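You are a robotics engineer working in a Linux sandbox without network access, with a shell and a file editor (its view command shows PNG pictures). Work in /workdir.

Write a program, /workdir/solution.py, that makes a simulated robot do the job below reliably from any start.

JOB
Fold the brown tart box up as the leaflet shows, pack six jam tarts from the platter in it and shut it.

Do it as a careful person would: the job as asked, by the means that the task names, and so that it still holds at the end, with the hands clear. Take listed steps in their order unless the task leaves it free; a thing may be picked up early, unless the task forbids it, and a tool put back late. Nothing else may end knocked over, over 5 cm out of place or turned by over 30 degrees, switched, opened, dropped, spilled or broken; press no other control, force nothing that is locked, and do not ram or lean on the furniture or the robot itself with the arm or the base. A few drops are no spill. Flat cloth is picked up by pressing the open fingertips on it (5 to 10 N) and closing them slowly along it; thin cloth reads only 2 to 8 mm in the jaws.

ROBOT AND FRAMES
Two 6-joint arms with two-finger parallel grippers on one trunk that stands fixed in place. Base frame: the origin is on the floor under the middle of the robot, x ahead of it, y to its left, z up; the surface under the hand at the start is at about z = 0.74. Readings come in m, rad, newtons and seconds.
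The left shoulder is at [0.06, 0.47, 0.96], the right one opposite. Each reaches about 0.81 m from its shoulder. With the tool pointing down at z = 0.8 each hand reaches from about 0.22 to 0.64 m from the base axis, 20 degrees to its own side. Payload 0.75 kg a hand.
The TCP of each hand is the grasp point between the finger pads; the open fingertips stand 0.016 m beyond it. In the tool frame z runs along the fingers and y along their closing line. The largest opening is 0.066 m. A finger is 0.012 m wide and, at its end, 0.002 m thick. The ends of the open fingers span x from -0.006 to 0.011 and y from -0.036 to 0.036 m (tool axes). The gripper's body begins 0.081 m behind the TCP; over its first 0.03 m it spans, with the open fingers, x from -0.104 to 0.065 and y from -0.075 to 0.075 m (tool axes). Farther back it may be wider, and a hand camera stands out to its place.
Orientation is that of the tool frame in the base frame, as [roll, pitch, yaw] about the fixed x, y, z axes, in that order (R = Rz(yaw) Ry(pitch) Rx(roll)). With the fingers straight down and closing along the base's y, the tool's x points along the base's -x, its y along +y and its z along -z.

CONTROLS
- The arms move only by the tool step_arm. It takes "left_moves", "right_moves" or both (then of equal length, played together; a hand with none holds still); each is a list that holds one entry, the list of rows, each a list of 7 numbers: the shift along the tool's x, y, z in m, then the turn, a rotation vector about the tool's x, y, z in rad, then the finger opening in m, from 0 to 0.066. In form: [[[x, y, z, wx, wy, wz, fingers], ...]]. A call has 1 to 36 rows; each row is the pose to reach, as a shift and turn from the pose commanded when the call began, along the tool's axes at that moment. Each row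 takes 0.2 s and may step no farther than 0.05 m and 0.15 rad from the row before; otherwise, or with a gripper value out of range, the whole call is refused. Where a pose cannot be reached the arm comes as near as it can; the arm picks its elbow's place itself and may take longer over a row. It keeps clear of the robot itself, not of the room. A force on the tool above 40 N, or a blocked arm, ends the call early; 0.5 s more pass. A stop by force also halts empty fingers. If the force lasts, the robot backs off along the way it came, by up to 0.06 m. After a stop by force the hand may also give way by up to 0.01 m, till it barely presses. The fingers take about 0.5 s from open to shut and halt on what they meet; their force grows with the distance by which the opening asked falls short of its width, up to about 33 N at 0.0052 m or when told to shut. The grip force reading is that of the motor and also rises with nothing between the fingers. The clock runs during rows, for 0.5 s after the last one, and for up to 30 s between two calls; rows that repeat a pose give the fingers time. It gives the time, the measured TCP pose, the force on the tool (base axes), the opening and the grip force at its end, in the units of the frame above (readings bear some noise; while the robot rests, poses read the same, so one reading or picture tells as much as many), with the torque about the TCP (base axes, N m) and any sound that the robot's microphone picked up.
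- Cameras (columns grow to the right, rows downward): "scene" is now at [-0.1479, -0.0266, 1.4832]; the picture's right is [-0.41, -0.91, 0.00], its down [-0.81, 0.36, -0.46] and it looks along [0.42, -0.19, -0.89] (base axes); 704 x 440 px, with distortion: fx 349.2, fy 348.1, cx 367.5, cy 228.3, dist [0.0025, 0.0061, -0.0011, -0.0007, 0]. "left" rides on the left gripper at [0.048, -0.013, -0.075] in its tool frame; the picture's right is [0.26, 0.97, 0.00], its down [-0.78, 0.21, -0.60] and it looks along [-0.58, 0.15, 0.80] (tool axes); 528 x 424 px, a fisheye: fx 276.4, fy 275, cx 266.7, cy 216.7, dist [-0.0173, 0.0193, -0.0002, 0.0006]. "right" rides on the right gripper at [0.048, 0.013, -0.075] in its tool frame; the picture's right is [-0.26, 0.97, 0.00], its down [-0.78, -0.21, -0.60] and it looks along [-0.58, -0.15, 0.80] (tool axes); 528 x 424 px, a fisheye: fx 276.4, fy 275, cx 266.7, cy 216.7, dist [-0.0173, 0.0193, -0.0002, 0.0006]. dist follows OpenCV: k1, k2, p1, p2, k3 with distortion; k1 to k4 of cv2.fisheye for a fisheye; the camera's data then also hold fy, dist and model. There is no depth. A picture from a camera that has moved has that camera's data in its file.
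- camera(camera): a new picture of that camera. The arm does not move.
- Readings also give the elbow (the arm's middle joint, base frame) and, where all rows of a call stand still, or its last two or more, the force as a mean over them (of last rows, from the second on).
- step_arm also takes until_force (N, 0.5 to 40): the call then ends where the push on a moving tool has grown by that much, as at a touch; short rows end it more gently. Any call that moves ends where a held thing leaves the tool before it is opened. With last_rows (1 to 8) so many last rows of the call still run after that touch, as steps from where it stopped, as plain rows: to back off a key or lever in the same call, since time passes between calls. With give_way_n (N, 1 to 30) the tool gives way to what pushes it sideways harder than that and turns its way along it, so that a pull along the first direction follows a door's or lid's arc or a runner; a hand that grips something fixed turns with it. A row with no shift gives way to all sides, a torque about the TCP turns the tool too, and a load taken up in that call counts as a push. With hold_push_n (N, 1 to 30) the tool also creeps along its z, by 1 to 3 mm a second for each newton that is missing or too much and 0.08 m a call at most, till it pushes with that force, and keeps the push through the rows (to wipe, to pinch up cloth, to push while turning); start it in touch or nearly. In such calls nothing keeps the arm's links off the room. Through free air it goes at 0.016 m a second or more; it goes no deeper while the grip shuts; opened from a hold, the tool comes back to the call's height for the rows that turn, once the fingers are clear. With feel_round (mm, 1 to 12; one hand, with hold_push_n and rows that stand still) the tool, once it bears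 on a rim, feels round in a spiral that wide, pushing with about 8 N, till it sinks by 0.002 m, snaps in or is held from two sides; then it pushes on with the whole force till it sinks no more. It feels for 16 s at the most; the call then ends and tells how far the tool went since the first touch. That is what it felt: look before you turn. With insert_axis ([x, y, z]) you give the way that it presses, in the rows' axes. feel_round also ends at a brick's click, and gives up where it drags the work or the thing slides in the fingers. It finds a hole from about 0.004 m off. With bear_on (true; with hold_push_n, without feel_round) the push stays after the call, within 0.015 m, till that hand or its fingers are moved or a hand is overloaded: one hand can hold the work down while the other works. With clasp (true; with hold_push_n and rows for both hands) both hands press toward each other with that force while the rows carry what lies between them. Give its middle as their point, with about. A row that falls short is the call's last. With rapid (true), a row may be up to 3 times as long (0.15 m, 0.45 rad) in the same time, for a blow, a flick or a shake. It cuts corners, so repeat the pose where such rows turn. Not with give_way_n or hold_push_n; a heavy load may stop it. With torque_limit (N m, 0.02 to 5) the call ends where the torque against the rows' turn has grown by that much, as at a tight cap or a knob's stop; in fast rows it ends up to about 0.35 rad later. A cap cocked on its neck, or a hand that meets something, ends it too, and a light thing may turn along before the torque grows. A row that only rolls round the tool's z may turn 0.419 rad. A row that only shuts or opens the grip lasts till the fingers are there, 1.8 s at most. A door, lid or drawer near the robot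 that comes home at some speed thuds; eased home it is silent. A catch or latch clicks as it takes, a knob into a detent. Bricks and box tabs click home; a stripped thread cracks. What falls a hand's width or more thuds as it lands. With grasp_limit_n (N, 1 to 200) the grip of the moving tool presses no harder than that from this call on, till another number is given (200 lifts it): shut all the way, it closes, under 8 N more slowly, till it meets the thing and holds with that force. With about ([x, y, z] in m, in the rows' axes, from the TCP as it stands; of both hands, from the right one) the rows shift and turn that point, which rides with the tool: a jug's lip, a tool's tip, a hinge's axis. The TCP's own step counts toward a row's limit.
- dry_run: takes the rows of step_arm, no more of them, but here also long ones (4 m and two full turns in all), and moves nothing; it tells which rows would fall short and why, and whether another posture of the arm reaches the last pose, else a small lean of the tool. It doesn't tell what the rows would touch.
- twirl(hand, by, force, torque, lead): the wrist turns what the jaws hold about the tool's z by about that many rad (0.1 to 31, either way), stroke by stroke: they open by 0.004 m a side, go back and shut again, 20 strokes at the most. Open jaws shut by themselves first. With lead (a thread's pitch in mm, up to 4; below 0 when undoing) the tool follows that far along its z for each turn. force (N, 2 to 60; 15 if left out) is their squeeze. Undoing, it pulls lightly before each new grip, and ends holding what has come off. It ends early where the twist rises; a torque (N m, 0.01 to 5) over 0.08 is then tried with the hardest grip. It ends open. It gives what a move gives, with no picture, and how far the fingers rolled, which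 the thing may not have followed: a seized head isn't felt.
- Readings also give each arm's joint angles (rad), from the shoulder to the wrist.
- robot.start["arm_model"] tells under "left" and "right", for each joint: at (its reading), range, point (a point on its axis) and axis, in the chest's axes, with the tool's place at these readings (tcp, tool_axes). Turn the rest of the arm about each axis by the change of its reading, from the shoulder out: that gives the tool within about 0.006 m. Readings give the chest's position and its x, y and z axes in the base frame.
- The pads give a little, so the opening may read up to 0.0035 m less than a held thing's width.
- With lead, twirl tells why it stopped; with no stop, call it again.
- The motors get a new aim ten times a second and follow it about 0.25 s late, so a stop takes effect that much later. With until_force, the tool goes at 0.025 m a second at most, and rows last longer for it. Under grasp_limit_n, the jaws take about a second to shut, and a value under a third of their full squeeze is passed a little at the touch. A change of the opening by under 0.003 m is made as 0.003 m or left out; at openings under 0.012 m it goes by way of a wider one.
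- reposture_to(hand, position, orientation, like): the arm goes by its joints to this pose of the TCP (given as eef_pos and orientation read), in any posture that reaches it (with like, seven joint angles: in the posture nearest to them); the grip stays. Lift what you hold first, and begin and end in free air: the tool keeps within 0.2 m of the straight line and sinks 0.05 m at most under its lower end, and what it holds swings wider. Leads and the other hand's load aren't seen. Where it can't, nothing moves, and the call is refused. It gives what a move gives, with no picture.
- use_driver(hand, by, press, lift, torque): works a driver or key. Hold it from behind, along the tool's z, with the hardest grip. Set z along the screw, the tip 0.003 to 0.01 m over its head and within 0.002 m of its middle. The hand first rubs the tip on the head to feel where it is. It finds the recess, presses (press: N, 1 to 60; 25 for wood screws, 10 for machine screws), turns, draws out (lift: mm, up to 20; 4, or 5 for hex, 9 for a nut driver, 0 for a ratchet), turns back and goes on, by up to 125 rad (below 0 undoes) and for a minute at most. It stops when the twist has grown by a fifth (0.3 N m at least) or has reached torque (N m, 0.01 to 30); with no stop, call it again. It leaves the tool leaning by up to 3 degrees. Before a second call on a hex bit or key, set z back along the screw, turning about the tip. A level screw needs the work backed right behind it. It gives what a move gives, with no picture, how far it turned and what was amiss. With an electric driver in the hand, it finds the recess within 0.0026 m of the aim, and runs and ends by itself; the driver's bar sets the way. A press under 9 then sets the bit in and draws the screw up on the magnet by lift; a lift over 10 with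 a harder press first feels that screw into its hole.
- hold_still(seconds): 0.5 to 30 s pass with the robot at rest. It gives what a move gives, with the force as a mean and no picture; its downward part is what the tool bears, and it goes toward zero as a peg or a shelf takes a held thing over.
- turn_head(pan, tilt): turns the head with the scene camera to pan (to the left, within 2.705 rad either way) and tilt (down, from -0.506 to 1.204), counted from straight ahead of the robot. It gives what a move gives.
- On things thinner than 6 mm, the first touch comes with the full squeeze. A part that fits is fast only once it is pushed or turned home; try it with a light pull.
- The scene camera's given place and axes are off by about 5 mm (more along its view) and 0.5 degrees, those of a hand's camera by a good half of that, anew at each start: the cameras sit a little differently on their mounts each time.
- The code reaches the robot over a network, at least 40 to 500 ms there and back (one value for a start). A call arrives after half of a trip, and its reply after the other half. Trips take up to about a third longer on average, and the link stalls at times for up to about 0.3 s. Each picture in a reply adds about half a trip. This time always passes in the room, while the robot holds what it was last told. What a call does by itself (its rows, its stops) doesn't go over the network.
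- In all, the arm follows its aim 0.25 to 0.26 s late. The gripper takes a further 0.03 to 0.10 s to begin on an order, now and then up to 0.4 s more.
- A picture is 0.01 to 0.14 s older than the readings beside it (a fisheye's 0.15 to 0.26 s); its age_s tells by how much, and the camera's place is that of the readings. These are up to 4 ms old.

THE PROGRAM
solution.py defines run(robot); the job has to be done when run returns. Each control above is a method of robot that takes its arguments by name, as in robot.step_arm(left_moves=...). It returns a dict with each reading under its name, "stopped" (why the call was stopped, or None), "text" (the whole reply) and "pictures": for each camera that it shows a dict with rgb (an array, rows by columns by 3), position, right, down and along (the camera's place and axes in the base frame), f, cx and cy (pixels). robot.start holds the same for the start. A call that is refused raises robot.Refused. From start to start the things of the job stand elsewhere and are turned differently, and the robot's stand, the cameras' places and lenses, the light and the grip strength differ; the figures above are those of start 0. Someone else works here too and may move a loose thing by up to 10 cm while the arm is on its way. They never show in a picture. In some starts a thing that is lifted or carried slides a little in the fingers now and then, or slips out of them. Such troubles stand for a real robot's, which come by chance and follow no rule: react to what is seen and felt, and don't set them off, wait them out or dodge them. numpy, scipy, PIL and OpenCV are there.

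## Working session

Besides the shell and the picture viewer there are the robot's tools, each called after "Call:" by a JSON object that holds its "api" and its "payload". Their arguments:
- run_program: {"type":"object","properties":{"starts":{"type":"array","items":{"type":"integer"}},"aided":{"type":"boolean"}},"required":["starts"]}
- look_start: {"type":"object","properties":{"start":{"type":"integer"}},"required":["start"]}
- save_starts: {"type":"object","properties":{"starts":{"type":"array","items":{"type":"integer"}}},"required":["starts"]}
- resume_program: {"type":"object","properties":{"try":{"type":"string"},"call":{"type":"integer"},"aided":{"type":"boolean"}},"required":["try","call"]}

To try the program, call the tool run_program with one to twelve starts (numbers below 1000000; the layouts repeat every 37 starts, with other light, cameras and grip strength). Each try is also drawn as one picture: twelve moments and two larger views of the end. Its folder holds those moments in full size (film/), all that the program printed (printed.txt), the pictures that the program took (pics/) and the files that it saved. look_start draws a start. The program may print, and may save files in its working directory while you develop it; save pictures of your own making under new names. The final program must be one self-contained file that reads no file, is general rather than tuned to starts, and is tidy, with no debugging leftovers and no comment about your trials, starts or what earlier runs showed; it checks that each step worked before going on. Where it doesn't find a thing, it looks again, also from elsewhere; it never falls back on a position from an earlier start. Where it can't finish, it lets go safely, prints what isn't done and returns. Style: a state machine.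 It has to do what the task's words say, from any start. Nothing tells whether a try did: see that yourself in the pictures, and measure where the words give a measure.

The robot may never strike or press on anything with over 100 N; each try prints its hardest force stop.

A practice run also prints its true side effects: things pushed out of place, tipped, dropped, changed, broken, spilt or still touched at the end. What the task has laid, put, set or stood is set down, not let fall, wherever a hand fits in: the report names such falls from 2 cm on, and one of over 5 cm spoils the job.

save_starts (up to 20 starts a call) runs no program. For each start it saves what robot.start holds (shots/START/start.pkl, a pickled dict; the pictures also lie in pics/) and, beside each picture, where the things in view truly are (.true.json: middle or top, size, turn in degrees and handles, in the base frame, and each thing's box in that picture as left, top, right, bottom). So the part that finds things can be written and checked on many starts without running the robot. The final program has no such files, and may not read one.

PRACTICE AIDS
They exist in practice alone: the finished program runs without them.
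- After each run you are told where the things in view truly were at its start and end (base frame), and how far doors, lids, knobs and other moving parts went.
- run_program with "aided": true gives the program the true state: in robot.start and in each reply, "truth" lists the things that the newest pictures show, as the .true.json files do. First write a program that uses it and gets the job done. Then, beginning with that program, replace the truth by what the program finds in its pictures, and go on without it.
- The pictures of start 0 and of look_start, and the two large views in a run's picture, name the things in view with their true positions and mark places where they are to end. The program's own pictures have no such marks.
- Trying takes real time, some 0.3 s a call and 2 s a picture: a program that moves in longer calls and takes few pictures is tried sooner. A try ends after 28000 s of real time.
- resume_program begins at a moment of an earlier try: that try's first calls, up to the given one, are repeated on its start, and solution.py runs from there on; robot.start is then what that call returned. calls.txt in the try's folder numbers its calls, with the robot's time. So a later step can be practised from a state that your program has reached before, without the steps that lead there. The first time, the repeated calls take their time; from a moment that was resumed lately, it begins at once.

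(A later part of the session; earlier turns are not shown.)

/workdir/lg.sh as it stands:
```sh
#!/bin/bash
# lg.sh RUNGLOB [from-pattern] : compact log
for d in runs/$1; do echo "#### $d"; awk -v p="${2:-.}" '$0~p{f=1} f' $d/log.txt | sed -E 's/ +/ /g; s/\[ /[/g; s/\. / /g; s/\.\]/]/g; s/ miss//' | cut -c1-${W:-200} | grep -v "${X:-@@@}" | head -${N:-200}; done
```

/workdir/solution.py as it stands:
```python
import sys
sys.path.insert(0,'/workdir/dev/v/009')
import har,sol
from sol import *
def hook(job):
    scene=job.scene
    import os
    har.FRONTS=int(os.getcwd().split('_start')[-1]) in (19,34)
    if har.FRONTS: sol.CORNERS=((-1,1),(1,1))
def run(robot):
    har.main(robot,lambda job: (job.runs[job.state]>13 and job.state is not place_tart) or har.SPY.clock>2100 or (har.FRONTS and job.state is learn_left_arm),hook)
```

```bash
cd /workdir; N=150 W=170 ./lg.sh "145_start33" "== close_front"
```

```text
#### runs/145_start33
 446 867.7 == close_front
 446 867.7 > move_box [380 -190 -354.5]
 449 873.5 fit sr [96 96] at [384.2 -193.1 -16.5] err [-5.8 -2.1 -0.5] fro16/12 top1/3 inn59/54 bac26/25 fs71 ffe61/60 fbe89 ns68/68 nfe66/65 nbe94/93
 450 876.8 do r move_box 1613 [0.9 0.3 0 ] w 35.8/36 sq 0 F [1 1 1]
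 455 883.7 do r take_card 1347 [1.7 0 0.3] w 1.8/0 sq 33 F [-0 -2 2]
 456 885.3 do r move_box 1616 [2.9 -3.3 0.1] w 1.8/0 sq 33 F [1 -5 4]
 457 888.0 do r let_go 1354 [1.7 -1.7 1.5] w 35.8/36 sq 0 F [0 -0 -2]
 459 888.0 fit sr [99 95] at [383.2 -192.2 -19.1] err [-5.8 -1.2 -1.1] fro15/12 top1/3 inn59/54* bac26/25 fs71 ffe61/60 fbe89 ns68/68 nfe66/65 nbe94/93
 459 888.0 > roll_front_wall
 463 897.6 fit sr [99 87] at [384.3 -192.6 -18.8] err [-4.7 -1.6 -0.8] fro15 inn59 bac26/25 fs71/72 ffe61/60 fbe89/89 ns68 nfe66 nbe94/93
 464 900.7 do r roll_front_wall 2092 [-0.5 -0.4 0.8] w 26.0/26 sq 0 F [-3 -2 3]
 466 904.0 do r take_card 1347 [0.6 0.7 0.5] w 2.2/0 sq 33 F [-3 -2 4]
 467 905.6 do r roll_front_wall 2094 [1.2 0.5 -0.2] w 2.2/0 sq 33 F [-2 1 23]
 470 911.7 fit sl [70 20] at [387.4 -194.9 -20 ] err [-3.6 -3.9 -2 ] TILT 4 fro15/12 top1/3 inn59/54* bac26/18* fs71/73 ffe61 fbe89/42* ns68 nfe66/65 nbe94
 470 911.7 fit s [74] at [388.7 -193.2 -19.6] err [-2.3 -2.2 -1.6] TILT 4 fro15/12 top1/3 inn59/54* bac26/18* fs71/73 ffe61 fbe89/42* ns68 nfe66/65 nbe94
 470 911.7 fit sl [79 11] at [390 -192.4 -22 ] err [-1 -1.4 -4 ] TILT 4 fro15/12 top1/3 inn59/54* bac26/18* fs71/73 ffe61 fbe89/42* ns68 nfe66/65 nbe94
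 471 916.0 do l roll_front_wall 2099 [0.5 0.8 -0.6] w 66.0/66 sq 0 F [-3 1 2]
 476 925.6 do l roll_front_wall 2102 [-2.5 4.2 -7.9] w 66.0/66 sq 0 F [-5 8 2]
 477 927.5 do r roll_front_wall 2104 [-1.7 -0.1 -3.5] w 2.0/0 sq 33 F [1 -1 16]
 478 932.3 do l roll_front_wall 2105 [3.5 9.1 2.6] w 42.4/41 sq 0 F [-17 17 16]
 480 941.8 do l roll_front_wall 2106 [12.5 7.1 10.3] w 33.8/34 sq 0 F [-3 7 11]
 481 947.6 do l roll_front_wall 2107 [13.3 -7.2 32.2] w 9.0/10 sq 0 F [-3 4 21]
 482 950.2 do l roll_front_wall 2109 [12.8 -1.5 27.7] w 0.0/0 sq 26 F [-6 8 22]
 482 950.2 PRINT Trying again, as the inner wall didn't fold down against the front wall.
 487 958.3 fit s [40] at [394.1 -200.4 -17.2] err [4.1 33.6 -1.2] fro33/51* top8/3 inn67/54* bac26/3* fs71/71 ffe61 fbe89/55* ns68 nfe66/70 nbe94
 487 958.3 fit s [60] at [382 -239.4 -18.8] err [-8 -5.4 -2.8] fro47/51 top8/3 inn64/54* bac26/3* fs71/71 ffe61 fbe89/55* ns68 nfe66/70 nbe94
 495 979.7 fit s [60] at [382.9 -236.6 -17.4] err [-7.1 -2.6 -1.4] fro49/51 top1/3 inn62/54* bac25/3* fs71/71 ffe61 fbe89/55* ns68 nfe66/70 nbe93/93
 495 979.7 fit s [61] at [382.3 -239.6 -18.6] err [-7.7 -5.6 -2.6] fro43/51* top7/3 inn64/54* bac25/3* fs71/71 ffe62 fbe89/55* ns68 nfe66/70 nbe94/93
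 496 983.0 == close_front
 496 983.0 > move_box [380 -190 -354.5]
 499 987.2 fit sr [52 81] at [383.1 -237.2 -17 ] err [-6.9 -3.2 -1 ] fro53/51 top-2/3* inn57/54 bac25/3* fs70/71 ffe61/73* fbe88 ns69/68 nfe67/70 nbe94/93
 499 987.2 fit sr [38 22] at [484.5 -278.3 -53.5] err [94.5 -44.3 -37.5] fro47/51 top2/3 inn65/54* bac25/3* fs71/71 ffe61/73* fbe89 ns68/68 nfe66/70 nbe93/93
 500 992.4 do r move_box 1613 [0.1 0.4 -0.2] w 36.0/36 sq 0 F [-1 1 1]
 501 994.4 do r take_card 1347 [1.6 -0.6 -0.3] w 1.8/0 sq 33 F [0 2 4]
 502 996.4 do r move_box 1616 [-0.7 1.4 0.1] w 1.8/0 sq 33 F [-0 -4 1]
 503 999.1 do r let_go 1354 [-1 1 0.5] w 35.8/36 sq 0 F [0 -0 -2]
 505 999.1 fit sr [44 85] at [380.3 -187.5 -20.7] err [-5.7 -1.5 -0.7] fro53/48 top-3/3* inn57/54 bac25/3* fs70/71 ffe61 fbe88 ns68/68 nfe68/69 nbe93/93
 505 999.1 fit sr [53 25] at [395.6 -177.6 -30.8] err [9.6 8.4 -10.8] fro52/48 top-3/3* inn58/54 bac25/3* fs70/71 ffe61 fbe88 ns69/68 nfe67/69 nbe94/93
 511 1012.9 fit s [55] at [378.2 -188.4 -22.4] err [-7.8 -2.4 -2.4] fro52/48 top-1/3 inn56/54 bac24/3* lid-2/-3 fs70/71 ffe62 fbe88/55* ns69/68 nfe67/69 nbe94/93
 511 1012.9 fit s [55] at [378.3 -189.3 -22.6] err [-7.7 -3.3 -2.6] fro52/48 top-1/3 inn56/54 bac24/3* lid-2/-3 fs70/71 ffe62 fbe88/55* ns69/68 nfe67/69 nbe94/93
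 512 1016.0 PRINT Trying again, as the box was out of sight.
 515 1018.0 fit s [60] at [378.2 -188 -22.4] err [-7.8 -2 -2.4] fro51 top-4 inn57 bac24/3* lid-2/-3 fs70 ffe63 fbe88/55* ns69 nfe67 nbe94/93
 515 1018.0 fit s [60] at [377.8 -188.4 -22.1] err [-8.2 -2.4 -2.1] fro51 top-4 inn57 bac24/3* lid-2/-3 fs70 ffe63 fbe88/55* ns69 nfe67 nbe94/93
 515 1018.0 == close_front
 515 1018.0 > roll_front_wall
 518 1023.9 fit sr [59 74] at [377.7 -188.3 -21.7] err [-8.3 -2.3 -1.7] fro51/48 top-3 inn58 bac23/3* fs69/71 ffe64/71* fbe88/55* ns70 nfe68 nbe94/93
 518 1023.9 fit sr [57 100] at [379.8 -188.2 -20.4] err [-6.2 -2.2 -0.4] fro51/48 top-5 inn57 bac24/3* fs69/71 ffe64/71* fbe88/55* ns70 nfe68 nbe94/93
 519 1029.3 do r roll_front_wall 2092 [0.3 0.7 2 ] w 25.8/26 sq 0 F [-2 -1 2]
 524 1036.2 do r take_card 1347 [1 -1.7 -0.2] w 1.8/0 sq 34 F [2 2 -0]
 525 1037.8 do r roll_front_wall 2094 [0.5 -2.6 -1.8] w 1.8/0 sq 33 F [1 0 16]
 528 1042.9 fit sl [56 53] at [379 -184.6 -22.2] err [-6 -0.6 -1.2] fro50/48 top-6/3* inn59/54* bac23/4* fs69/74* ffe64/74* fbe88/55* ns69/67 nfe68/68 nbe93
 528 1042.9 fit sl [55 54] at [379.1 -182.3 -22.3] err [-5.9 1.7 -1.3] fro51/48 top-6/3* inn59/54* bac23/4* fs69/74* ffe64/74* fbe88/55* ns70/67 nfe68/68 nbe93
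 529 1048.2 do l roll_front_wall 2099 [1 0.2 -1.8] w 65.8/66 sq 0 F [-3 0 1]
 533 1056.5 do l roll_front_wall 2102 [0.6 -3 2.7] w 66.0/66 sq 1 F [-2 4 5]
 534 1058.3 do r roll_front_wall 2104 [2 -5.5 -1.8] w 1.8/0 sq 33 F [-1 -4 22]
 535 1063.0 do l roll_front_wall 2105 [0.6 -1.7 1 ] w 40.2/41 sq 1 F [-5 3 7]
 537 1072.5 do l roll_front_wall 2106 [-1.5 -2.8 0.8] w 33.8/34 sq 1 F [-2 2 5]
 538 1077.7 do l roll_front_wall 2107 [-0.3 -5.2 6.1] w 21.6/10 sq 10 F [-4 3 9]
 539 1080.4 do l roll_front_wall 2109 [-0.1 -0.6 0.9] w 10.8/0 sq 21 F [-2 2 8]
 540 1082.5 do l roll_front_wall 2112 [-0.3 0.3 0.2] w 8.6/0 sq 33 F [-3 3 7]
 541 1083.5 do r roll_front_wall 2115 [1.9 -4.8 -2 ] w 1.8/0 sq 33 F [1 -1 18]
 542 1086.5 do r let_go 1354 [1.4 -0.1 0.3] w 25.8/26 sq 0 F [2 3 -2]
 542 1086.5 == latch_front
 542 1086.5 > latch_front_wall
 545 1089.0 fit sr [56 95] at [381.2 -184.6 -22.5] err [-5.8 -2.6 -0.5] TILT 2 fro90/91 top54/59* inn122/121 bac23 fs88/90 ffe90/90 fbe88 ns87/88 nfe90/90 nbe93/93
 545 1089.0 fit sr [54 95] at [381.3 -184.2 -22.7] err [-5.7 -2.2 -0.7] TILT 2 fro90/91 top54/59* inn121/121 bac23 fs88/90 ffe90/90 fbe88 ns87/88 nfe90/90 nbe93/93
 546 1093.1 do r land 2132 [1.4 -0.5 1.4] w 11.8/12 sq 0 F [1 1 0]
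 549 1097.1 do r press 2139 [0.8 0.1 2.9] w 11.6/12 sq 0 F [-0 -2 5]
 550 1098.5 do r press 2139 [1.6 0.8 2.6] w 11.4/12 sq 0 F [2 2 14]
 551 1099.9 do r press 2139 [2.3 1.3 2.5] w 11.6/12 sq 0 F [1 1 18]
 552 1102.1 do l latch_front_wall 2163 [-1.7 -1.4 0.1] w 14.4/14 sq 2 F [-7 6 3]
 553 1104.1 ! step_arm ['stopped in row 4 (left hand): the held thing left the tool; the commanded pose is now the measured one']
 553 1104.1 do l latch_front_wall 2164 [-1.6 -3.2 -0.1] w 14.0/14 sq 2 F [-5 4 5]
 554 1106.3 do l latch_front_wall 2167 [-1 -1.9 0.1] w 8.4/0 sq 33 F [5 -6 -0]
 555 1107.7 do r press 2139 [3.8 0.1 0.5] w 11.8/12 sq 0 F [1 -1 20]
 556 1109.1 do r press 2139 [5.1 -0.6 0.3] w 11.6/12 sq 0 F [0 -0 26]
 557 1111.0 do l latch_front_wall 2169 [-1.5 -1.2 0.2] w 10.4/12 sq 3 F [-5 4 1]
 558 1113.2 do l latch_front_wall 2167 [-1.5 -2 0.2] w 8.4/0 sq 32 F [2 -4 -1]
 559 1114.7 do r press 2139 [6.6 -0.9 0.1] w 11.4/12 sq 0 F [2 1 28]
 560 1116.5 do l latch_front_wall 2169 [0.3 -1.5 1.3] w 12.4/12 sq 0 F [-4 4 1]
 561 1118.7 do l latch_front_wall 2167 [0.1 -2.2 1.2] w 8.4/0 sq 33 F [5 -6 0]
 562 1120.1 do r press 2139 [6.6 -0.5 0.1] w 11.6/12 sq 0 F [1 1 29]
 563 1121.9 do l latch_front_wall 2169 [0.5 -1 2 ] w 12.2/12 sq 0 F [-2 2 1]
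 564 1124.2 do l latch_front_wall 2167 [0.3 -1.6 1.8] w 8.4/0 sq 33 F [6 -7 -1]
 565 1125.6 ! step_arm ['heard: click, click']
 565 1125.6 do r press 2139 [6.1 -0.2 -0.6] w 11.6/12 sq 0 F [-0 -2 29]
 566 1127.4 do l latch_front_wall 2169 [-0.5 -0.5 1.7] w 12.4/12 sq 0 F [-3 3 1]
 567 1129.0 do l latch_front_wall 2171 [0.2 1.5 -2.6] w 30.4/30 sq 0 F [4 -4 -2]
 568 1130.5 do r press 2139 [6.1 -1.3 -0.4] w 11.6/12 sq 0 F [-1 -4 27]
 569 1131.9 do r press 2139 [6.4 -1.8 -0.6] w 11.2/12 sq 0 F [1 0 34]
 570 1134.0 do r lift 2147 [2.1 -1.8 -2 ] w 11.8/12 sq 0 F [-0 -0 -2]
 571 1135.8 do l latch_front_wall 2174 [-1.6 0.1 -2.2] w 30.4/30 sq 0 F [4 -3 -1]
 571 1135.8 < latch_front_wall True
 573 1135.8 fit sr [57 97] at [379.5 -190.1 -22.3] err [-5.5 -5.1 -0.3] fro87/89 top86/80* inn95/98 bac23 fs88/89 ffe90/90 fbe88 ns89/89 nfe90/90 nbe93/93
 573 1135.8 fit sr [59 96] at [378 -191.4 -23.4] err [-7 -6.4 -1.4] fro87/89 top85/80 inn95/98 bac22 fs88/89 ffe90/90 fbe88 ns89/89 nfe90/90 nbe93/93
 573 1135.8 == fold_lid
 573 1135.8 > move_box [375 -140 -180]
 578 1177.3 fit sr [57 nan] at [380.4 -188.3 -22.6] err [-4.6 -3.3 -0.6] fro89/89 top86/80* inn95/98 bac23/5* fs89/89 ffe89/90 fbe88/55* ns89 nfe89 nbe93/93
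 578 1177.3 fit sr [60 nan] at [380.4 -187.5 -24.8] err [-4.6 -2.5 -2.8] fro89/89 top86/80* inn95/98 bac22/5* fs89/89 ffe89/90 fbe88/55* ns89 nfe89 nbe93/93
 579 1181.3 do r move_box 1613 [0.1 -0.2 -2 ] w 25.8/26 sq 0 F [0 1 1]
 583 1187.0 do r take_card 1347 [0.3 -0.7 1 ] w 1.8/0 sq 33 F [-0 -1 -0]
 584 1189.0 do r move_box 1616 [4.1 -1.8 0.1] w 1.8/0 sq 33 F [-3 -6 4]
 585 1191.7 do r let_go 1354 [0.1 -1.8 1.2] w 25.8/26 sq 0 F [-0 -0 -2]
 587 1191.7 fit sr [51 95] at [379 -141.9 -11.6] err [-4 -2.9 -1.6] fro89/89 top86/80* inn95/98 bac22/5* fs89/89 ffe89/90 fbe88/55* ns89 nfe89 nbe93/93
 587 1191.7 fit sr [62 83] at [377.4 -140.1 -13.8] err [-5.6 -1.1 -3.8] fro89/89 top86/80* inn95/98 bac23/5* fs89/89 ffe89/90 fbe88/55* ns89 nfe89 nbe93/93
 587 1191.7 > hold_box_down
 591 1202.4 fit sl [51 100] at [377.6 -141.5 -11.3] err [-5.4 -2.5 -1.3] fro89/89 top86/80* inn95/98 bac22 fs89/89 ffe89/90 fbe88 ns89/89 nfe89/90 nbe93/93
 591 1202.4 fit sl [50 100] at [378.4 -142.2 -11 ] err [-4.6 -3.2 -1 ] fro89/89 top86/80* inn95/98 bac22 fs89/89 ffe89/90 fbe88 ns89/89 nfe89/90 nbe93/93
 592 1206.5 do l hold_box_down 1850 [-2.4 -0.8 -2 ] w 66.0/64 sq 0 F [-3 4 1]
 597 1213.4 do l hold_box_down 1851 [-0.6 3.3 -0.2] w 65.6/64 sq 0 F [-5 4 20]
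 597 1213.4 > fold_by_grip
 601 1221.3 fit sr [48 87] at [378.1 -142 -11.2] err [-5.9 -3 -1.2] fro89/90 top86/80* inn95/98 bac21 fs89/89 ffe89/90 fbe89 ns89/89 nfe89 nbe93
 601 1221.3 fit sr [63 83] at [377.7 -141.8 -13.7] err [-6.3 -2.8 -3.7] fro89/90 top86/80* inn95/98 bac22 fs89/89 ffe89/90 fbe88 ns89/89 nfe89 nbe93
 602 1225.3 do r fold_by_grip 2234 [1.4 -1 2.9] w 27.8/28 sq 0 F [4 -1 -1]
 605 1229.7 do r take_card 1347 [-0.4 0.9 -0.1] w 0.0/0 sq 26 F [-2 0 1]
 605 1229.7 PRINT Trying again, as the right handed the card.
 610 1237.9 fit s [67] at [378.7 -141.2 -13.3] err [-5.3 -1.2 -3.3] fro90/89 top86/80* inn95/98 bac20 lid-2/-3 fs89 ffe89 fbe88 ns89/89 nfe89 nbe93
 610 1237.9 fit s [66] at [380.6 -143.4 -14.7] err [-3.4 -3.4 -4.7] fro89/89 top86/80* inn95/98 bac21 lid-2/-3 fs89 ffe89 fbe88 ns88/89 nfe89 nbe93
 610 1237.9 == fold_lid
 610 1237.9 > hold_box_down
 613 1240.9 fit sl [64 100] at [377.8 -141.7 -11.3] err [-6.2 -1.7 -1.3] fro90/89 top86/80* inn95/98 bac17 fs89/89 ffe88 fbe88 ns88/89 nfe89 nbe93 nw-3
 613 1240.9 fit sl [54 100] at [378.5 -142.2 -11.2] err [-5.5 -2.2 -1.2] fro90/89 top86/80* inn95/98 bac19 fs89/89 ffe88 fbe88 ns88/89 nfe89 nbe93
 614 1244.9 do l hold_box_down 1850 [1 -2.8 0.4] w 66.0/64 sq 0 F [-3 3 1]
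 618 1250.5 do l hold_box_down 1851 [0 -0 1.3] w 66.0/64 sq 0 F [3 -1 20]
 618 1250.5 > fold_by_grip
 621 1252.1 fit sr [64 92] at [377.4 -141.2 -11.8] err [-6.6 -1.2 -1.8] fro90/89 top86/80* inn95/98 bac17 lid-2/-3 fs89/89 ffe88 fbe88 ns88/89 nfe89 nbe92 nw-3
 621 1252.1 fit sr [67 88] at [377.7 -143.1 -13 ] err [-6.3 -3.1 -3 ] fro90/89 top86/80* inn95/98 bac17 lid-2/-3 fs89/89 ffe88 fbe88 ns88/89 nfe89 nbe92 nw-3
 622 1256.2 do r fold_by_grip 2234 [0.2 0.4 0.2] w 28.0/28 sq 0 F [2 -1 -2]
 623 1258.2 do r take_card 1347 [0.7 0.8 1 ] w 0.0/0 sq 26 F [2 -1 -2]
 623 1258.2 PRINT Trying again, as the right handed the card.
 628 1266.3 fit s [72] at [377.8 -141.2 -12.1] err [-6.2 -2.2 -2.1] fro90/89 top86/80* inn95/98 bac15 lid-3/-3 fs88 ffe88 fbe88 ns88/89 nfe90 nbe92 nw-4
 628 1266.3 fit s [71] at [379.9 -141.2 -13.2] err [-4.1 -2.2 -3.2] fro90/89 top86/80* inn95/98 bac16 lid-2/-3 fs88 ffe88 fbe88 ns88/89 nfe90 nbe92 nw-3
 628 1266.3 == fold_lid
 628 1266.3 PRINT Trying again, as there is no room to work on the box.
 632 1301.9 fit s [75] at [377.7 -141.3 -11.9] err [-6.3 -2.3 -1.9] fro90/89 top86/80* inn95/98 bac13 lid-3 fs88/89 ffe88 fbe88 ns89/89 nfe90 nbe91 nw-4
 632 1301.9 == fold_lid
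 632 1301.9 PRINT Trying again, as there is no room to work on the box.
 636 1337.5 fit s [95] at [378.2 -141 -11.1] err [-5.8 -2 -1.1] fro90/89 top86/80* inn95/98 bac9 lid-7 fs87/89 ffe88 fbe88 ns88/89 nfe90 nbe91/93 nw-4
 636 1337.5 == fold_lid
 636 1337.5 PRINT Trying again, as there is no room to work on the box.
 639 1370.1 fit s [95] at [378.2 -141.1 -11.1] err [-5.8 -2.1 -1.1] fro90/89 top86/80* inn95/98 bac9 lid-7 fs87/89 ffe88 fbe88 ns88/89 nfe90 nbe91/93 nw-3
 639 1370.1 == fold_lid
 639 1370.1 PRINT Trying again, as there is no room to work on the box.
 642 1402.6 fit s [95] at [378.3 -141 -11.1] err [-5.7 -2 -1.1] fro90/89 top86/80* inn95/98 bac9 lid-7 fs87/89 ffe89 fbe88 ns88/89 nfe90 nbe91/93 nw-3
 642 1402.6 == fold_lid
 642 1402.6 PRINT Trying again, as there is no room to work on the box.
 645 1435.2 fit s [97] at [378.2 -141.1 -11.1] err [-5.8 -2.1 -1.1] fro90/89 top86/80* inn95/98 bac9 lid-7 fs87/89 ffe89 fbe88 ns88/89 nfe91 nbe91/93 nw-3
 645 1435.2 == fold_lid
 645 1435.2 PRINT Trying again, as there is no room to work on the box.
 648 1467.7 fit s [93] at [378.3 -141.1 -11.1] err [-5.7 -2.1 -1.1] fro89/89 top86/80* inn95/98 bac9 lid-7 fs87/89 ffe89 fbe88 ns88/89 nfe91 nbe91/93 nw-3
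```

```bash
cd /workdir; ls; wc -l src/*.py; ls runs | tail -12; cat mk.py lg.sh build.py
```

```text
build.py
dev
lg.sh
mk.py
pics
runs
shots
solution.py
src
start0
t
   122 src/a_geometry.py
   131 src/b_box.py
   110 src/c_pictures.py
    86 src/d_things.py
   326 src/e_estimate.py
   221 src/f_motion.py
   114 src/g_room.py
   237 src/h_holds.py
   146 src/i_scene.py
   203 src/j_placing.py
   279 src/k_tray.py
   185 src/l_front.py
   198 src/m_lid.py
   177 src/n_tarts.py
   277 src/o_machine.py
  2812 total
142_start9
143_start0
143_start14
143_start27
143_start30
143_start33
143_start9
144_start33
145_start0
145_start19
145_start33
145_start34
"""python mk.py ['until expr'] ['hook code'] : writes a practice solution.py that runs the present sources under the harness"""
import glob,os,sys,shutil
n=len(glob.glob('/workdir/dev/v/*'));d='/workdir/dev/v/%03d'%n;os.makedirs(d)
os.system('python /workdir/build.py %s/sol.py'%d);[shutil.copy(f,d) for f in ['/workdir/dev/har.py']+glob.glob('/workdir/dev/x[0-9]*.py')]
until=sys.argv[1] if len(sys.argv)>1 and sys.argv[1] else 'False';hook=sys.argv[2] if len(sys.argv)>2 else 'pass'
open('/workdir/solution.py','w').write('import sys\nsys.path.insert(0,%r)\nimport har,sol\nfrom sol import *\ndef hook(job):\n    scene=job.scene\n    %s\ndef run(robot):\n    har.main(robot,lambda job: %s,hook)\n'%(d,hook.replace('\n','\n    '),until));print(d)
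#!/bin/bash
# lg.sh RUNGLOB [from-pattern] : compact log
for d in runs/$1; do echo "#### $d"; awk -v p="${2:-.}" '$0~p{f=1} f' $d/log.txt | sed -E 's/ +/ /g; s/\[ /[/g; s/\. / /g; s/\.\]/]/g; s/ miss//' | cut -c1-${W:-200} | grep -v "${X:-@@@}" | head -${N:-200}; done
import glob,sys
parts=sorted(glob.glob('/workdir/src/?_*.py'))
open(sys.argv[1] if len(sys.argv)>1 else '/workdir/solution.py','w').write('\n\n'.join(open(p).read().rstrip('\n')+'\n' for p in parts))
```

```bash
cd /workdir; cat src/a_*.py src/b_*.py src/c_*.py src/d_*.py
```

```text
import copy
import itertools

import cv2
import numpy as np
from scipy.linalg import block_diag
from scipy.spatial import cKDTree
from scipy.spatial.transform import Rotation

# ---------------------------------------------------------------- geometry

MM = 0.001
DEG = np.pi / 180
EX, EY, EZ = np.eye(3)
TABLE_Z = 0.74


def unit(v):
    v = np.asarray(v, float)
    return v / (np.linalg.norm(v, axis=-1, keepdims=True) + 1e-12)


def cross(a, b):
    a, b = np.asarray(a), np.asarray(b)
    return a[..., [1, 2, 0]] * b[..., [2, 0, 1]] - a[..., [2, 0, 1]] * b[..., [1, 2, 0]]


def rot(vector):
    return cv2.Rodrigues(np.asarray(vector, float))[0]


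def rotvec(matrix):
    return Rotation.from_matrix(matrix).as_rotvec()


def rot_y(a):
    c, s = np.cos(a), np.sin(a)
    return np.array([[c, 0, s], [0, 1.0, 0], [-s, 0, c]])


def rot_z(a):
    c, s = np.cos(a), np.sin(a)
    return np.array([[c, -s, 0], [s, c, 0], [0, 0, 1.0]])


def wrap(angle, period=2 * np.pi):
    return (angle + period / 2) % period - period / 2


def tool_axes(along, closing):
    """Tool orientation with the fingers along one vector, closing along another."""
    z = unit(along)
    y = unit(closing - z * (z @ closing))
    return np.column_stack([cross(y, z), y, z])


DOWN = tool_axes(-EZ, EY)

# ---------------------------------------------------------------- arm kinematics

HANDS = ("left", "right")
SIDE = {"left": 1.0, "right": -1.0}
OTHER = {"left": "right", "right": "left"}
JOINT_MIN = np.array([-3.05, -1.81, 0.30, -3.05, -1.83, -3.05])
JOINT_MAX = np.array([3.05, 1.22, 3.10, 3.05, 2.19, 3.05])
UPPER_ARM = np.array([0.0595, 0.0, 0.3])
FOREARM = 0.3
WRIST_TO_TCP = 0.1998


def shoulder(hand):
    return np.array([0.06, 0.47 * SIDE[hand], 0.96])


def chain(hand, q):
    """TCP position and axes, then a point on each joint's axis and that axis."""
    k, top = -SIDE[hand], shoulder(hand)
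    r0 = rot_z(k * q[0])
    r2 = r0 @ rot_y(q[1] + q[2])
    elbow = top + r0 @ rot_y(q[1]) @ UPPER_ARM
    wrist = elbow + r2[:, 2] * FOREARM
    r3 = r2 @ rot_z(k * q[3])
    r5 = r3 @ rot_y(q[4]) @ rot_z(k * q[5])
    points = np.array([top, top, elbow, wrist, wrist, wrist])
    axes = np.array([k * EZ, r0[:, 1], r0[:, 1], k * r2[:, 2], r3[:, 1], k * r5[:, 2]])
    return wrist + r5[:, 2] * WRIST_TO_TCP, r5, points, axes


def forward(hand, q):
    return chain(hand, q)[:2]


def inverse(hand, position, axes, like=None):
    """Joint angles for a pose, with the wrist bent downward; they run on from `like` without a jump."""
    k = -SIDE[hand]
    w = position - axes[:, 2] * WRIST_TO_TCP - shoulder(hand)
    a, crank = np.linalg.norm(UPPER_ARM), np.arctan2(UPPER_ARM[0], UPPER_ARM[2])
    bend = np.arccos(np.clip((w @ w - a * a - FOREARM ** 2) / (2 * a * FOREARM), -1, 1))
    yaw = np.arctan2(w[1], w[0])
    q1 = (np.arctan2(np.hypot(w[0], w[1]), w[2]) - crank
          - np.arctan2(FOREARM * np.sin(bend), a + FOREARM * np.cos(bend)))
    q2 = bend + crank
    m = (rot_z(yaw) @ rot_y(q1 + q2)).T @ axes
    q = np.array([k * yaw, q1, q2, k * np.arctan2(m[1, 2], m[0, 2]), np.arccos(np.clip(m[2, 2], -1, 1)),
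                  k * np.arctan2(m[2, 1], -m[2, 0])])
    return q if like is None else like + wrap(q - like)


def joint_margin(q):
    return min((q - JOINT_MIN).min(), (JOINT_MAX - q).min())


def gravity_torque(hand, q):
    """Rough torque of the links' weight about each joint."""
    _, axes, points, joint_axes = chain(hand, q)
    masses = ((0.8, (points[1] + points[2]) / 2, 2), (0.9, 0.4 * points[2] + 0.6 * points[3], 3),
              (0.9, points[3] + 0.09 * axes[:, 2], 6))
    torque = np.zeros(6)
    for mass, centre, joints in masses:
        torque[:joints] += (cross(centre - points, -9.8 * mass * EZ) * joint_axes).sum(1)[:joints]
    return torque

# ---------------------------------------------------------------- the box
# Box frame: origin in the middle of the floor panel, halfway through the card;
# y points to the front wall, z up.  "Far" is the +x side, "near" the -x side.

HALF_CARD = 1.5 * MM
SIDE_X, EAR_Y, FRONT_Y, TOP_Y, INNER_Y = 96.5, 98.2, 101.7, 144.7, 151.5
BACK_Y, LID_Y, FLAP_Y, WING_X = -101.6, -145.0, -338.5, 91.8
SIDES = {1: "far", -1: "near"}


class Hull:
    """The convex hull of an outline."""

    def __init__(self, outline):
        corners = cv2.convexHull(outline.astype(np.float32))[:, 0].astype(float)
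        self.inward = unit(np.roll(corners, -1, 0) - corners)[:, ::-1] * [-1, 1]
        self.offset = (corners * self.inward).sum(1)

    def depth(self, points):
        """How far 2-D points lie within it."""
        return (points @ self.inward.T - self.offset).min(-1)


class Panel:
    """A stiff piece of the blank.  The outline is in mm, as it lies flat."""

    def __init__(self, parent, pivot, axis, outline, creases):
        self.parent = parent
        self.pivot = np.array([*pivot, 0.0]) * MM
        self.axis = np.array([*axis, 0.0])
        self.outline = np.array(outline, float) * MM
        self.creases = creases          # sides of the outline that are not cut edges
        self.hull = Hull(self.outline)


def make_panels():
    def both(half):
        return half + [(-x, y) for x, y in reversed(half)]

    panels = {
        "floor": Panel(None, (0, 0), (1, 0), both([(SIDE_X, FRONT_Y), (SIDE_X, BACK_Y)]), (0, 1, 2, 3)),
        "front": Panel("floor", (0, FRONT_Y), (1, 0), both([(98.5, TOP_Y), (98.5, FRONT_Y)]), (1, 3)),
        "top": Panel("front", (0, TOP_Y), (1, 0), both([(94, INNER_Y), (94, TOP_Y)]), (1, 3)),
        "inner": Panel("top", (0, INNER_Y), (1, 0), both(
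            [(37, 192.8), (39, 195.8), (67, 195.8), (69, 192.8), (91.3, 192.8), (94, INNER_Y)]), (5,)),
        "back": Panel("floor", (0, BACK_Y), (-1, 0), both([(SIDE_X, BACK_Y), (SIDE_X, LID_Y)]), (1, 3)),
        "lid": Panel("back", (0, LID_Y), (-1, 0), both([(WING_X, LID_Y), (WING_X, FLAP_Y)]), (0, 1, 2, 3)),
        "flap": Panel("lid", (0, FLAP_Y), (-1, 0), both([(87.6, FLAP_Y), (75.6, -373.8)]), (3,)),
    }
    for s, name in SIDES.items():
        def half(parent, pivot, axis, outline, creases):
            return Panel(parent, (s * pivot[0], pivot[1]), axis, [(s * x, y) for x, y in outline], creases)

        side = name + " side"
        panels[side] = half("floor", (SIDE_X, 0), (0, -s), [
            (SIDE_X, EAR_Y), (140, EAR_Y), (140, -EAR_Y), (SIDE_X, -EAR_Y)], (0, 2, 3))
        panels[name + " front ear"] = half(side, (119, EAR_Y), (1, 0), [
            (100, EAR_Y), (100, 154.3), (128, 154.3), (138.1, 134.3), (138.1, EAR_Y)], (4,))
        panels[name + " back ear"] = half(side, (119, -EAR_Y), (-1, 0), [
            (100, -EAR_Y), (100, -149.6), (128, -149.6), (138.1, -129.4), (138.1, -EAR_Y)], (4,))
        panels[name + " wing"] = half("lid", (WING_X, -240), (0, -s), [
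            (WING_X, -151), (102.4, -154.5), (111.9, -162.9), (127.3, -189), (127.3, -318.7),
            (WING_X, -333)], (5,))
    return panels


PANELS = make_panels()
NAMES = list(PANELS)
FOLDS = NAMES[1:]
SLOTS = [np.array([(s * 35, 92.8), (s * 71.5, 92.8), (s * 71.5, 97.2), (s * 35, 97.2)]) * MM for s in (1, -1)]


def table_frame(place):
    """The origin and axes of a thing that lies on the table at (x, y, yaw)."""
    return np.array([place[0], place[1], TABLE_Z]), rot_z(place[2])


def panel_poses(frame, angles):
    """For each panel the (R, t) that takes its flat coordinates to the base frame; angles are in degrees."""
    poses = {"floor": (frame[1], frame[0] + HALF_CARD * EZ)}
    for name in FOLDS:
        panel = PANELS[name]
        r, t = poses[panel.parent]
        turn = rot(panel.axis * angles.get(name, 0.0) * DEG)
        poses[name] = (r @ turn, t + r @ (panel.pivot - turn @ panel.pivot))
    return poses


def carried_by(fold):
    """The panels that turn with a fold."""
    names = [fold]
    for name in FOLDS:
        names += [name] * (PANELS[name].parent in names)
    return names


def sample_edges():
    """Points along all edges: panel, edge number, fold (0 on a cut edge), flat position and outward normal."""
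    rings = [(name, p.outline, p.creases, 1) for name, p in PANELS.items()]
    rings += [("floor", slot, (), -1) for slot in SLOTS]
    rows, edge = [], 0
    for name, outline, creases, sense in rings:
        following = np.roll(outline, -1, 0)
        sense *= np.sign((outline[:, 0] * following[:, 1] - outline[:, 1] * following[:, 0]).sum())
        folds = [fold for fold in FOLDS if name in (fold, PANELS[fold].parent)]
        for i, (a, b) in enumerate(zip(outline, following)):
            length, middle = np.linalg.norm(b - a), np.r_[(a + b) / 2, 0]
            if length < 4.2 * MM:
                continue
            fold = min(folds, key=lambda f: abs(cross(PANELS[f].axis, middle - PANELS[f].pivot)[2]))
            normal = sense * unit(b - a)[::-1] * [1, -1]
            count = max(1, int(length / ((9 if i in creases else 5) * MM)))
            rows += [(NAMES.index(name), edge, NAMES.index(fold) * (i in creases),
                      *(a + (b - a) * (k + 0.5) / count), 0, *normal, 0) for k in range(count)]
            edge += 1
    rows = np.array(rows)
    return (*rows[:, :3].T.astype(int), rows[:, 3:6], rows[:, 6:9])


EDGE_PANEL, EDGE_NUMBER, EDGE_FOLD, EDGE_POINT, EDGE_NORMAL = sample_edges()


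def first_hit(poses, eye, directions):
    """For rays from the eye, the distance to the nearest panel's face."""
    best = np.full(len(directions), np.inf)
    for name, (r, t) in poses.items():
        start, d = (eye - t) @ r, directions @ r
        reach = (np.sign(start[2]) * HALF_CARD - start[2]) / (d[:, 2] + 1e-12)
        hit = (reach > 0) & (reach < best) & (PANELS[name].hull.depth(start[:2] + d[:, :2] * reach[:, None]) > 0)
        best[hit] = reach[hit]
    return best
# ---------------------------------------------------------------- pictures

def ramp(value, zero, one):
    return np.clip((value - zero) / (one - zero), 0, 1).astype(np.float32)


def read_map(layer, pixels):
    """A layer's values at pixels; zero outside the picture."""
    flat = np.clip(pixels.reshape(-1, 2), -9, 9999).astype(np.float32)
    flat = np.pad(flat, ((0, -len(flat) % 512 + 512), (0, 0))).reshape(-1, 512, 2)
    values = cv2.remap(layer, flat, None, cv2.INTER_LINEAR)
    return values.ravel()[:pixels.size // 2].reshape(pixels.shape[:-1])


def morph(layer, operation, size):
    return cv2.morphologyEx(layer.astype(np.float32), operation, np.ones((size, size), np.uint8))


class Picture:
    """One picture with its lens, and maps of what its colours stand for."""

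    def __init__(self, camera, data, joints=None, tool=None):
        self.camera, self.joints = camera, joints
        self.focal = np.array([data["f"], data["fy"]])
        self.centre = np.array([data["cx"], data["cy"]])
        self.dist = np.asarray(data["dist"], float)
        self.fisheye = data["model"] == "fisheye"
        self.eye = np.asarray(data["position"], float)
        u, _, vt = np.linalg.svd(np.column_stack([data["right"], data["down"], data["along"]]))
        self.axes = u @ vt
        if tool is None:
            self.mount = (self.eye, self.axes)
        else:
            self.mount = (tool[1].T @ (self.eye - tool[0]), tool[1].T @ self.axes)
        smooth = cv2.GaussianBlur(np.asarray(data["rgb"], np.float32), (0, 0), 0.7) + 6
        self.light = np.log(smooth[..., :2].mean(2))
        self.chroma = np.log(smooth[..., [0, 2]] / smooth[..., 1:2])
        self.inside = np.ones(self.light.shape, np.float32)

    def sort_colours(self, palette):
        """`warm` runs from the table's colour (0) to the card's (1); `blue` runs across that."""
        table, card = palette
        step = card - table
        self.warm = ((self.chroma - table) @ step / (step @ step)).astype(np.float32)
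        self.blue = ((self.chroma - table) @ [-step[1], step[0]] / (step @ step)).astype(np.float32)
        warm, blue = cv2.medianBlur(self.warm, 3), cv2.medianBlur(self.blue, 3)
        self.shade = self.light - np.percentile(self.light, 85)
        robot = (self.shade < -1.9) | ((self.shade < -0.7) & (warm < 0.62) & (blue > 0.3))
        self.clear = 1 - morph(morph(robot, cv2.MORPH_OPEN, 4), cv2.MORPH_DILATE, 4)
        self.card = ramp(self.warm, 0.1, 0.9) * ramp(blue, 0.45, 0.2) * ramp(warm, 1.75, 1.45)
        self.table = ramp(warm, 0.55, 0.3) * ramp(abs(blue), 0.4, 0.22)

    def project(self, points):
        c = (np.asarray(points, float) - self.eye) @ self.axes
        d = self.dist
        if self.fisheye:
            r = np.hypot(c[..., 0], c[..., 1]) + 1e-12
            angle = np.minimum(np.arctan2(r, c[..., 2]), 1.6)
            a2 = angle ** 2
            xy = c[..., :2] * (angle * (1 + a2 * (d[0] + a2 * (d[1] + a2 * (d[2] + a2 * d[3])))) / r)[..., None]
        else:
            x, y = np.moveaxis(np.clip(c[..., :2] / np.maximum(c[..., 2:], 1e-3), -2, 2), -1, 0)
            r2 = x * x + y * y
            k = 1 + r2 * (d[0] + r2 * (d[1] + r2 * d[4]))
            xy = np.stack([x * k + 2 * d[2] * x * y + d[3] * (r2 + 2 * x * x),
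                           y * k + d[2] * (r2 + 2 * y * y) + 2 * d[3] * x * y], -1)
        return xy * self.focal + self.centre

    def rays(self, pixels):
        if not len(pixels):
            return np.zeros((0, 3))
        matrix = np.array([[self.focal[0], 0, self.centre[0]], [0, self.focal[1], self.centre[1]], [0, 0, 1]])
        undistort = cv2.fisheye.undistortPoints if self.fisheye else cv2.undistortPoints
        flat = undistort(np.asarray(pixels, float).reshape(-1, 1, 2), matrix, self.dist).reshape(-1, 2)
        return unit(np.c_[flat, np.ones(len(flat))] @ self.axes.T)

    def colours_at(self, points):
        """The chroma at those of some points that are in the picture and not dark."""
        pixels = self.project(points).reshape(-1, 2)
        pixels = pixels[read_map(self.light, pixels) > np.percentile(self.light, 85) - 0.6]
        return np.column_stack([read_map(np.ascontiguousarray(self.chroma[..., k]), pixels) for k in (0, 1)])


class Plan:
    """A grid of points on a level plane, for maps of a picture as seen from straight above."""

    def __init__(self, low, high, step, z):
        self.step = step
        xs, ys = (np.arange(a, b, step) for a, b in zip(low, high))
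        self.points = np.stack([*np.meshgrid(xs, ys, indexing="ij"), np.full((len(xs), len(ys)), z)], -1)

    def view(self, picture, layer):
        return read_map(layer, picture.project(self.points))

    def match(self, evidence, outlines, yaws, border=0.02):
        """Where a flat shape has most evidence inside and least around it: score, place and turn."""
        size = int((max(np.linalg.norm(outline, axis=1).max() for outline in outlines) + border) / self.step) + 2
        best = (-np.inf, None, None)
        for yaw in yaws:
            shape = np.zeros((2 * size + 1, 2 * size + 1), np.uint8)
            for outline in outlines:
                corners = (outline @ rot_z(yaw)[:2, :2].T / self.step + size)[:, ::-1]
                cv2.fillPoly(shape, [np.round(corners * 8).astype(np.int32)], 1, shift=3)
            around = morph(shape, cv2.MORPH_DILATE, 2 * int(border / self.step) + 1) - shape
            pattern = (shape / shape.sum() - around / around.sum()).astype(np.float32) / 2
            score = cv2.filter2D(evidence.astype(np.float32), -1, pattern, borderType=cv2.BORDER_CONSTANT)
            index = np.unravel_index(score.argmax(), score.shape)
            if score[index] > best[0]:
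                best = (float(score[index]), self.points[index][:2], yaw)
        return best
# ---------------------------------------------------------------- finding things

BENCH = ((-0.05, -1.0), (1.0, 0.75))
PLATTER_HALF = np.array([0.085, 0.135])
PLATTER_HEIGHT, TART_HEIGHT, TART_RADIUS = 0.010, 0.021, 0.025
LEAFLET_SIZE, LEAFLET_LEAN = (0.42, 0.297), 18 * DEG


def bench_palette(picture):
    """The table's and the card's chroma, from a view of the whole bench."""
    colours = picture.colours_at(Plan((0.2, -0.65), (0.65, 0.4), 0.006, TABLE_Z).points)
    table = np.median(colours[colours[:, 0] < np.percentile(colours[:, 0], 25) + 0.08], axis=0)
    warmer = colours[(colours[:, 0] > table[0] + 0.15) & (colours[:, 1] < table[1] - 0.02)]
    return table, np.median(warmer, axis=0) if len(warmer) > 50 else table + [0.28, -0.09]


def find_blank(picture):
    """How well the flat blank is seen, its place and its turn."""
    plan = Plan(*BENCH, 0.004, TABLE_Z)
    evidence = plan.view(picture, (picture.card - picture.table) * picture.clear)
    return plan.match(evidence, [panel.outline for panel in PANELS.values()], np.arange(-180, 180, 3) * DEG)


def find_platter(picture):
    """How well the platter is seen, its place and its turn."""
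    plan = Plan(*BENCH, 0.004, TABLE_Z + PLATTER_HEIGHT)
    wood = ramp(picture.warm, 0.5, 0.9) * np.maximum(1 - picture.card, ramp(picture.shade, -0.25, -0.5))
    evidence = plan.view(picture, (wood - picture.table) * picture.clear)
    return plan.match(evidence, [PLATTER_HALF * [[1, 1], [1, -1], [-1, -1], [-1, 1]]], np.arange(-90, 90, 3) * DEG)


def find_tarts(picture, low, high, base):
    """Places of the tarts that stand at a height within a region, the plainest first: jam in a ring of crust."""
    plan = Plan(low, high, 0.001 if picture.fisheye else 0.002, base + TART_HEIGHT)
    clear = plan.view(picture, picture.clear)
    blue = np.clip(plan.view(picture, picture.blue), -0.7, 0.8)
    ticks = np.arange(-int(TART_RADIUS / plan.step), int(TART_RADIUS / plan.step) + 1) * plan.step
    radius, bearing = np.hypot(ticks, ticks[:, None]), np.arctan2(ticks, ticks[:, None])
    jam, crust = (radius > 0.010) & (radius < 0.017), (radius > 0.0195) & (radius < 0.024)

    def mean(layer, part):
        return cv2.filter2D(layer, -1, (part / part.sum()).astype(np.float32), borderType=cv2.BORDER_CONSTANT)

    sectors = [abs(wrap(bearing - k * np.pi / 4)) < np.pi / 6 for k in range(8)]
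    contrast = np.sort([(mean(blue, jam & part) - mean(blue, crust & part)) * (mean(clear, (jam | crust) & part) > 0.9)
                        for part in sectors], axis=0)
    score = contrast[1:6].mean(0) * (mean(plan.view(picture, picture.warm), jam | crust) > 0.9)
    found = []
    while score.max() > 0.22 and len(found) < 12:
        spot = plan.points[np.unravel_index(score.argmax(), score.shape)]
        apart = np.linalg.norm(plan.points - spot, axis=-1)
        weight = np.maximum(score - 0.6 * score.max(), 0) * (apart < 0.008)
        found.append((score.max(), np.r_[np.average(plan.points[..., :2], (0, 1), weight), base]))
        score[apart < 0.036] = 0
    return [spot for strength, spot in found if strength > 0.35 * found[0][0]]


def leaflet_axes(yaw):
    """Toward its back, along its foot and up its face."""
    return rot_z(yaw) @ rot_y(LEAFLET_LEAN)


def find_leaflet(picture):
    """How well the leaflet is seen, the middle of its foot and its turn."""
    paper = ramp(picture.blue, 0.1, 0.25) * ramp(picture.warm, 1.1, 0.85) * ramp(picture.shade, -0.6, -0.4)
    paper = morph(morph(paper, cv2.MORPH_OPEN, 3), cv2.MORPH_CLOSE, 13)
    evidence = ((2 * paper - 1) * picture.clear).astype(np.float32)
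    (width, height), t = LEAFLET_SIZE, np.linspace(0.05, 0.95, 10)

    def frame(inset):
        left, right, bottom, top = inset - width / 2, width / 2 - inset, inset, height - inset
        return np.array([(0, left + (right - left) * s, z) for s in t for z in (bottom, top)]
                        + [(0, y, bottom + (top - bottom) * s) for s in t for y in (left, right)])

    best = (0, np.array([0.62, -0.2]), 0)
    for reach, turn, count, inset in ((0.5, 45, 41, 0.025), (0.04, 8, 11, 0.014), (0.012, 3, 9, 0.008)):
        ticks = np.linspace(-reach, reach, count)
        feet = np.array([(*best[1] + (dx, dy), TABLE_Z) for dx in ticks[abs(ticks) < 0.3] for dy in ticks])
        options = []
        for yaw in best[2] + np.linspace(-turn, turn, min(count, 19)) * DEG:
            inner, outer = (read_map(evidence, picture.project(feet[:, None] + frame(d) @ leaflet_axes(yaw).T)).mean(1)
                            for d in (inset, -inset))
            k = (inner - outer).argmax()
            options.append(((inner[k] - outer[k]) / 2, feet[k, :2], yaw))
        best = max(options, key=lambda option: option[0])
    return best
```

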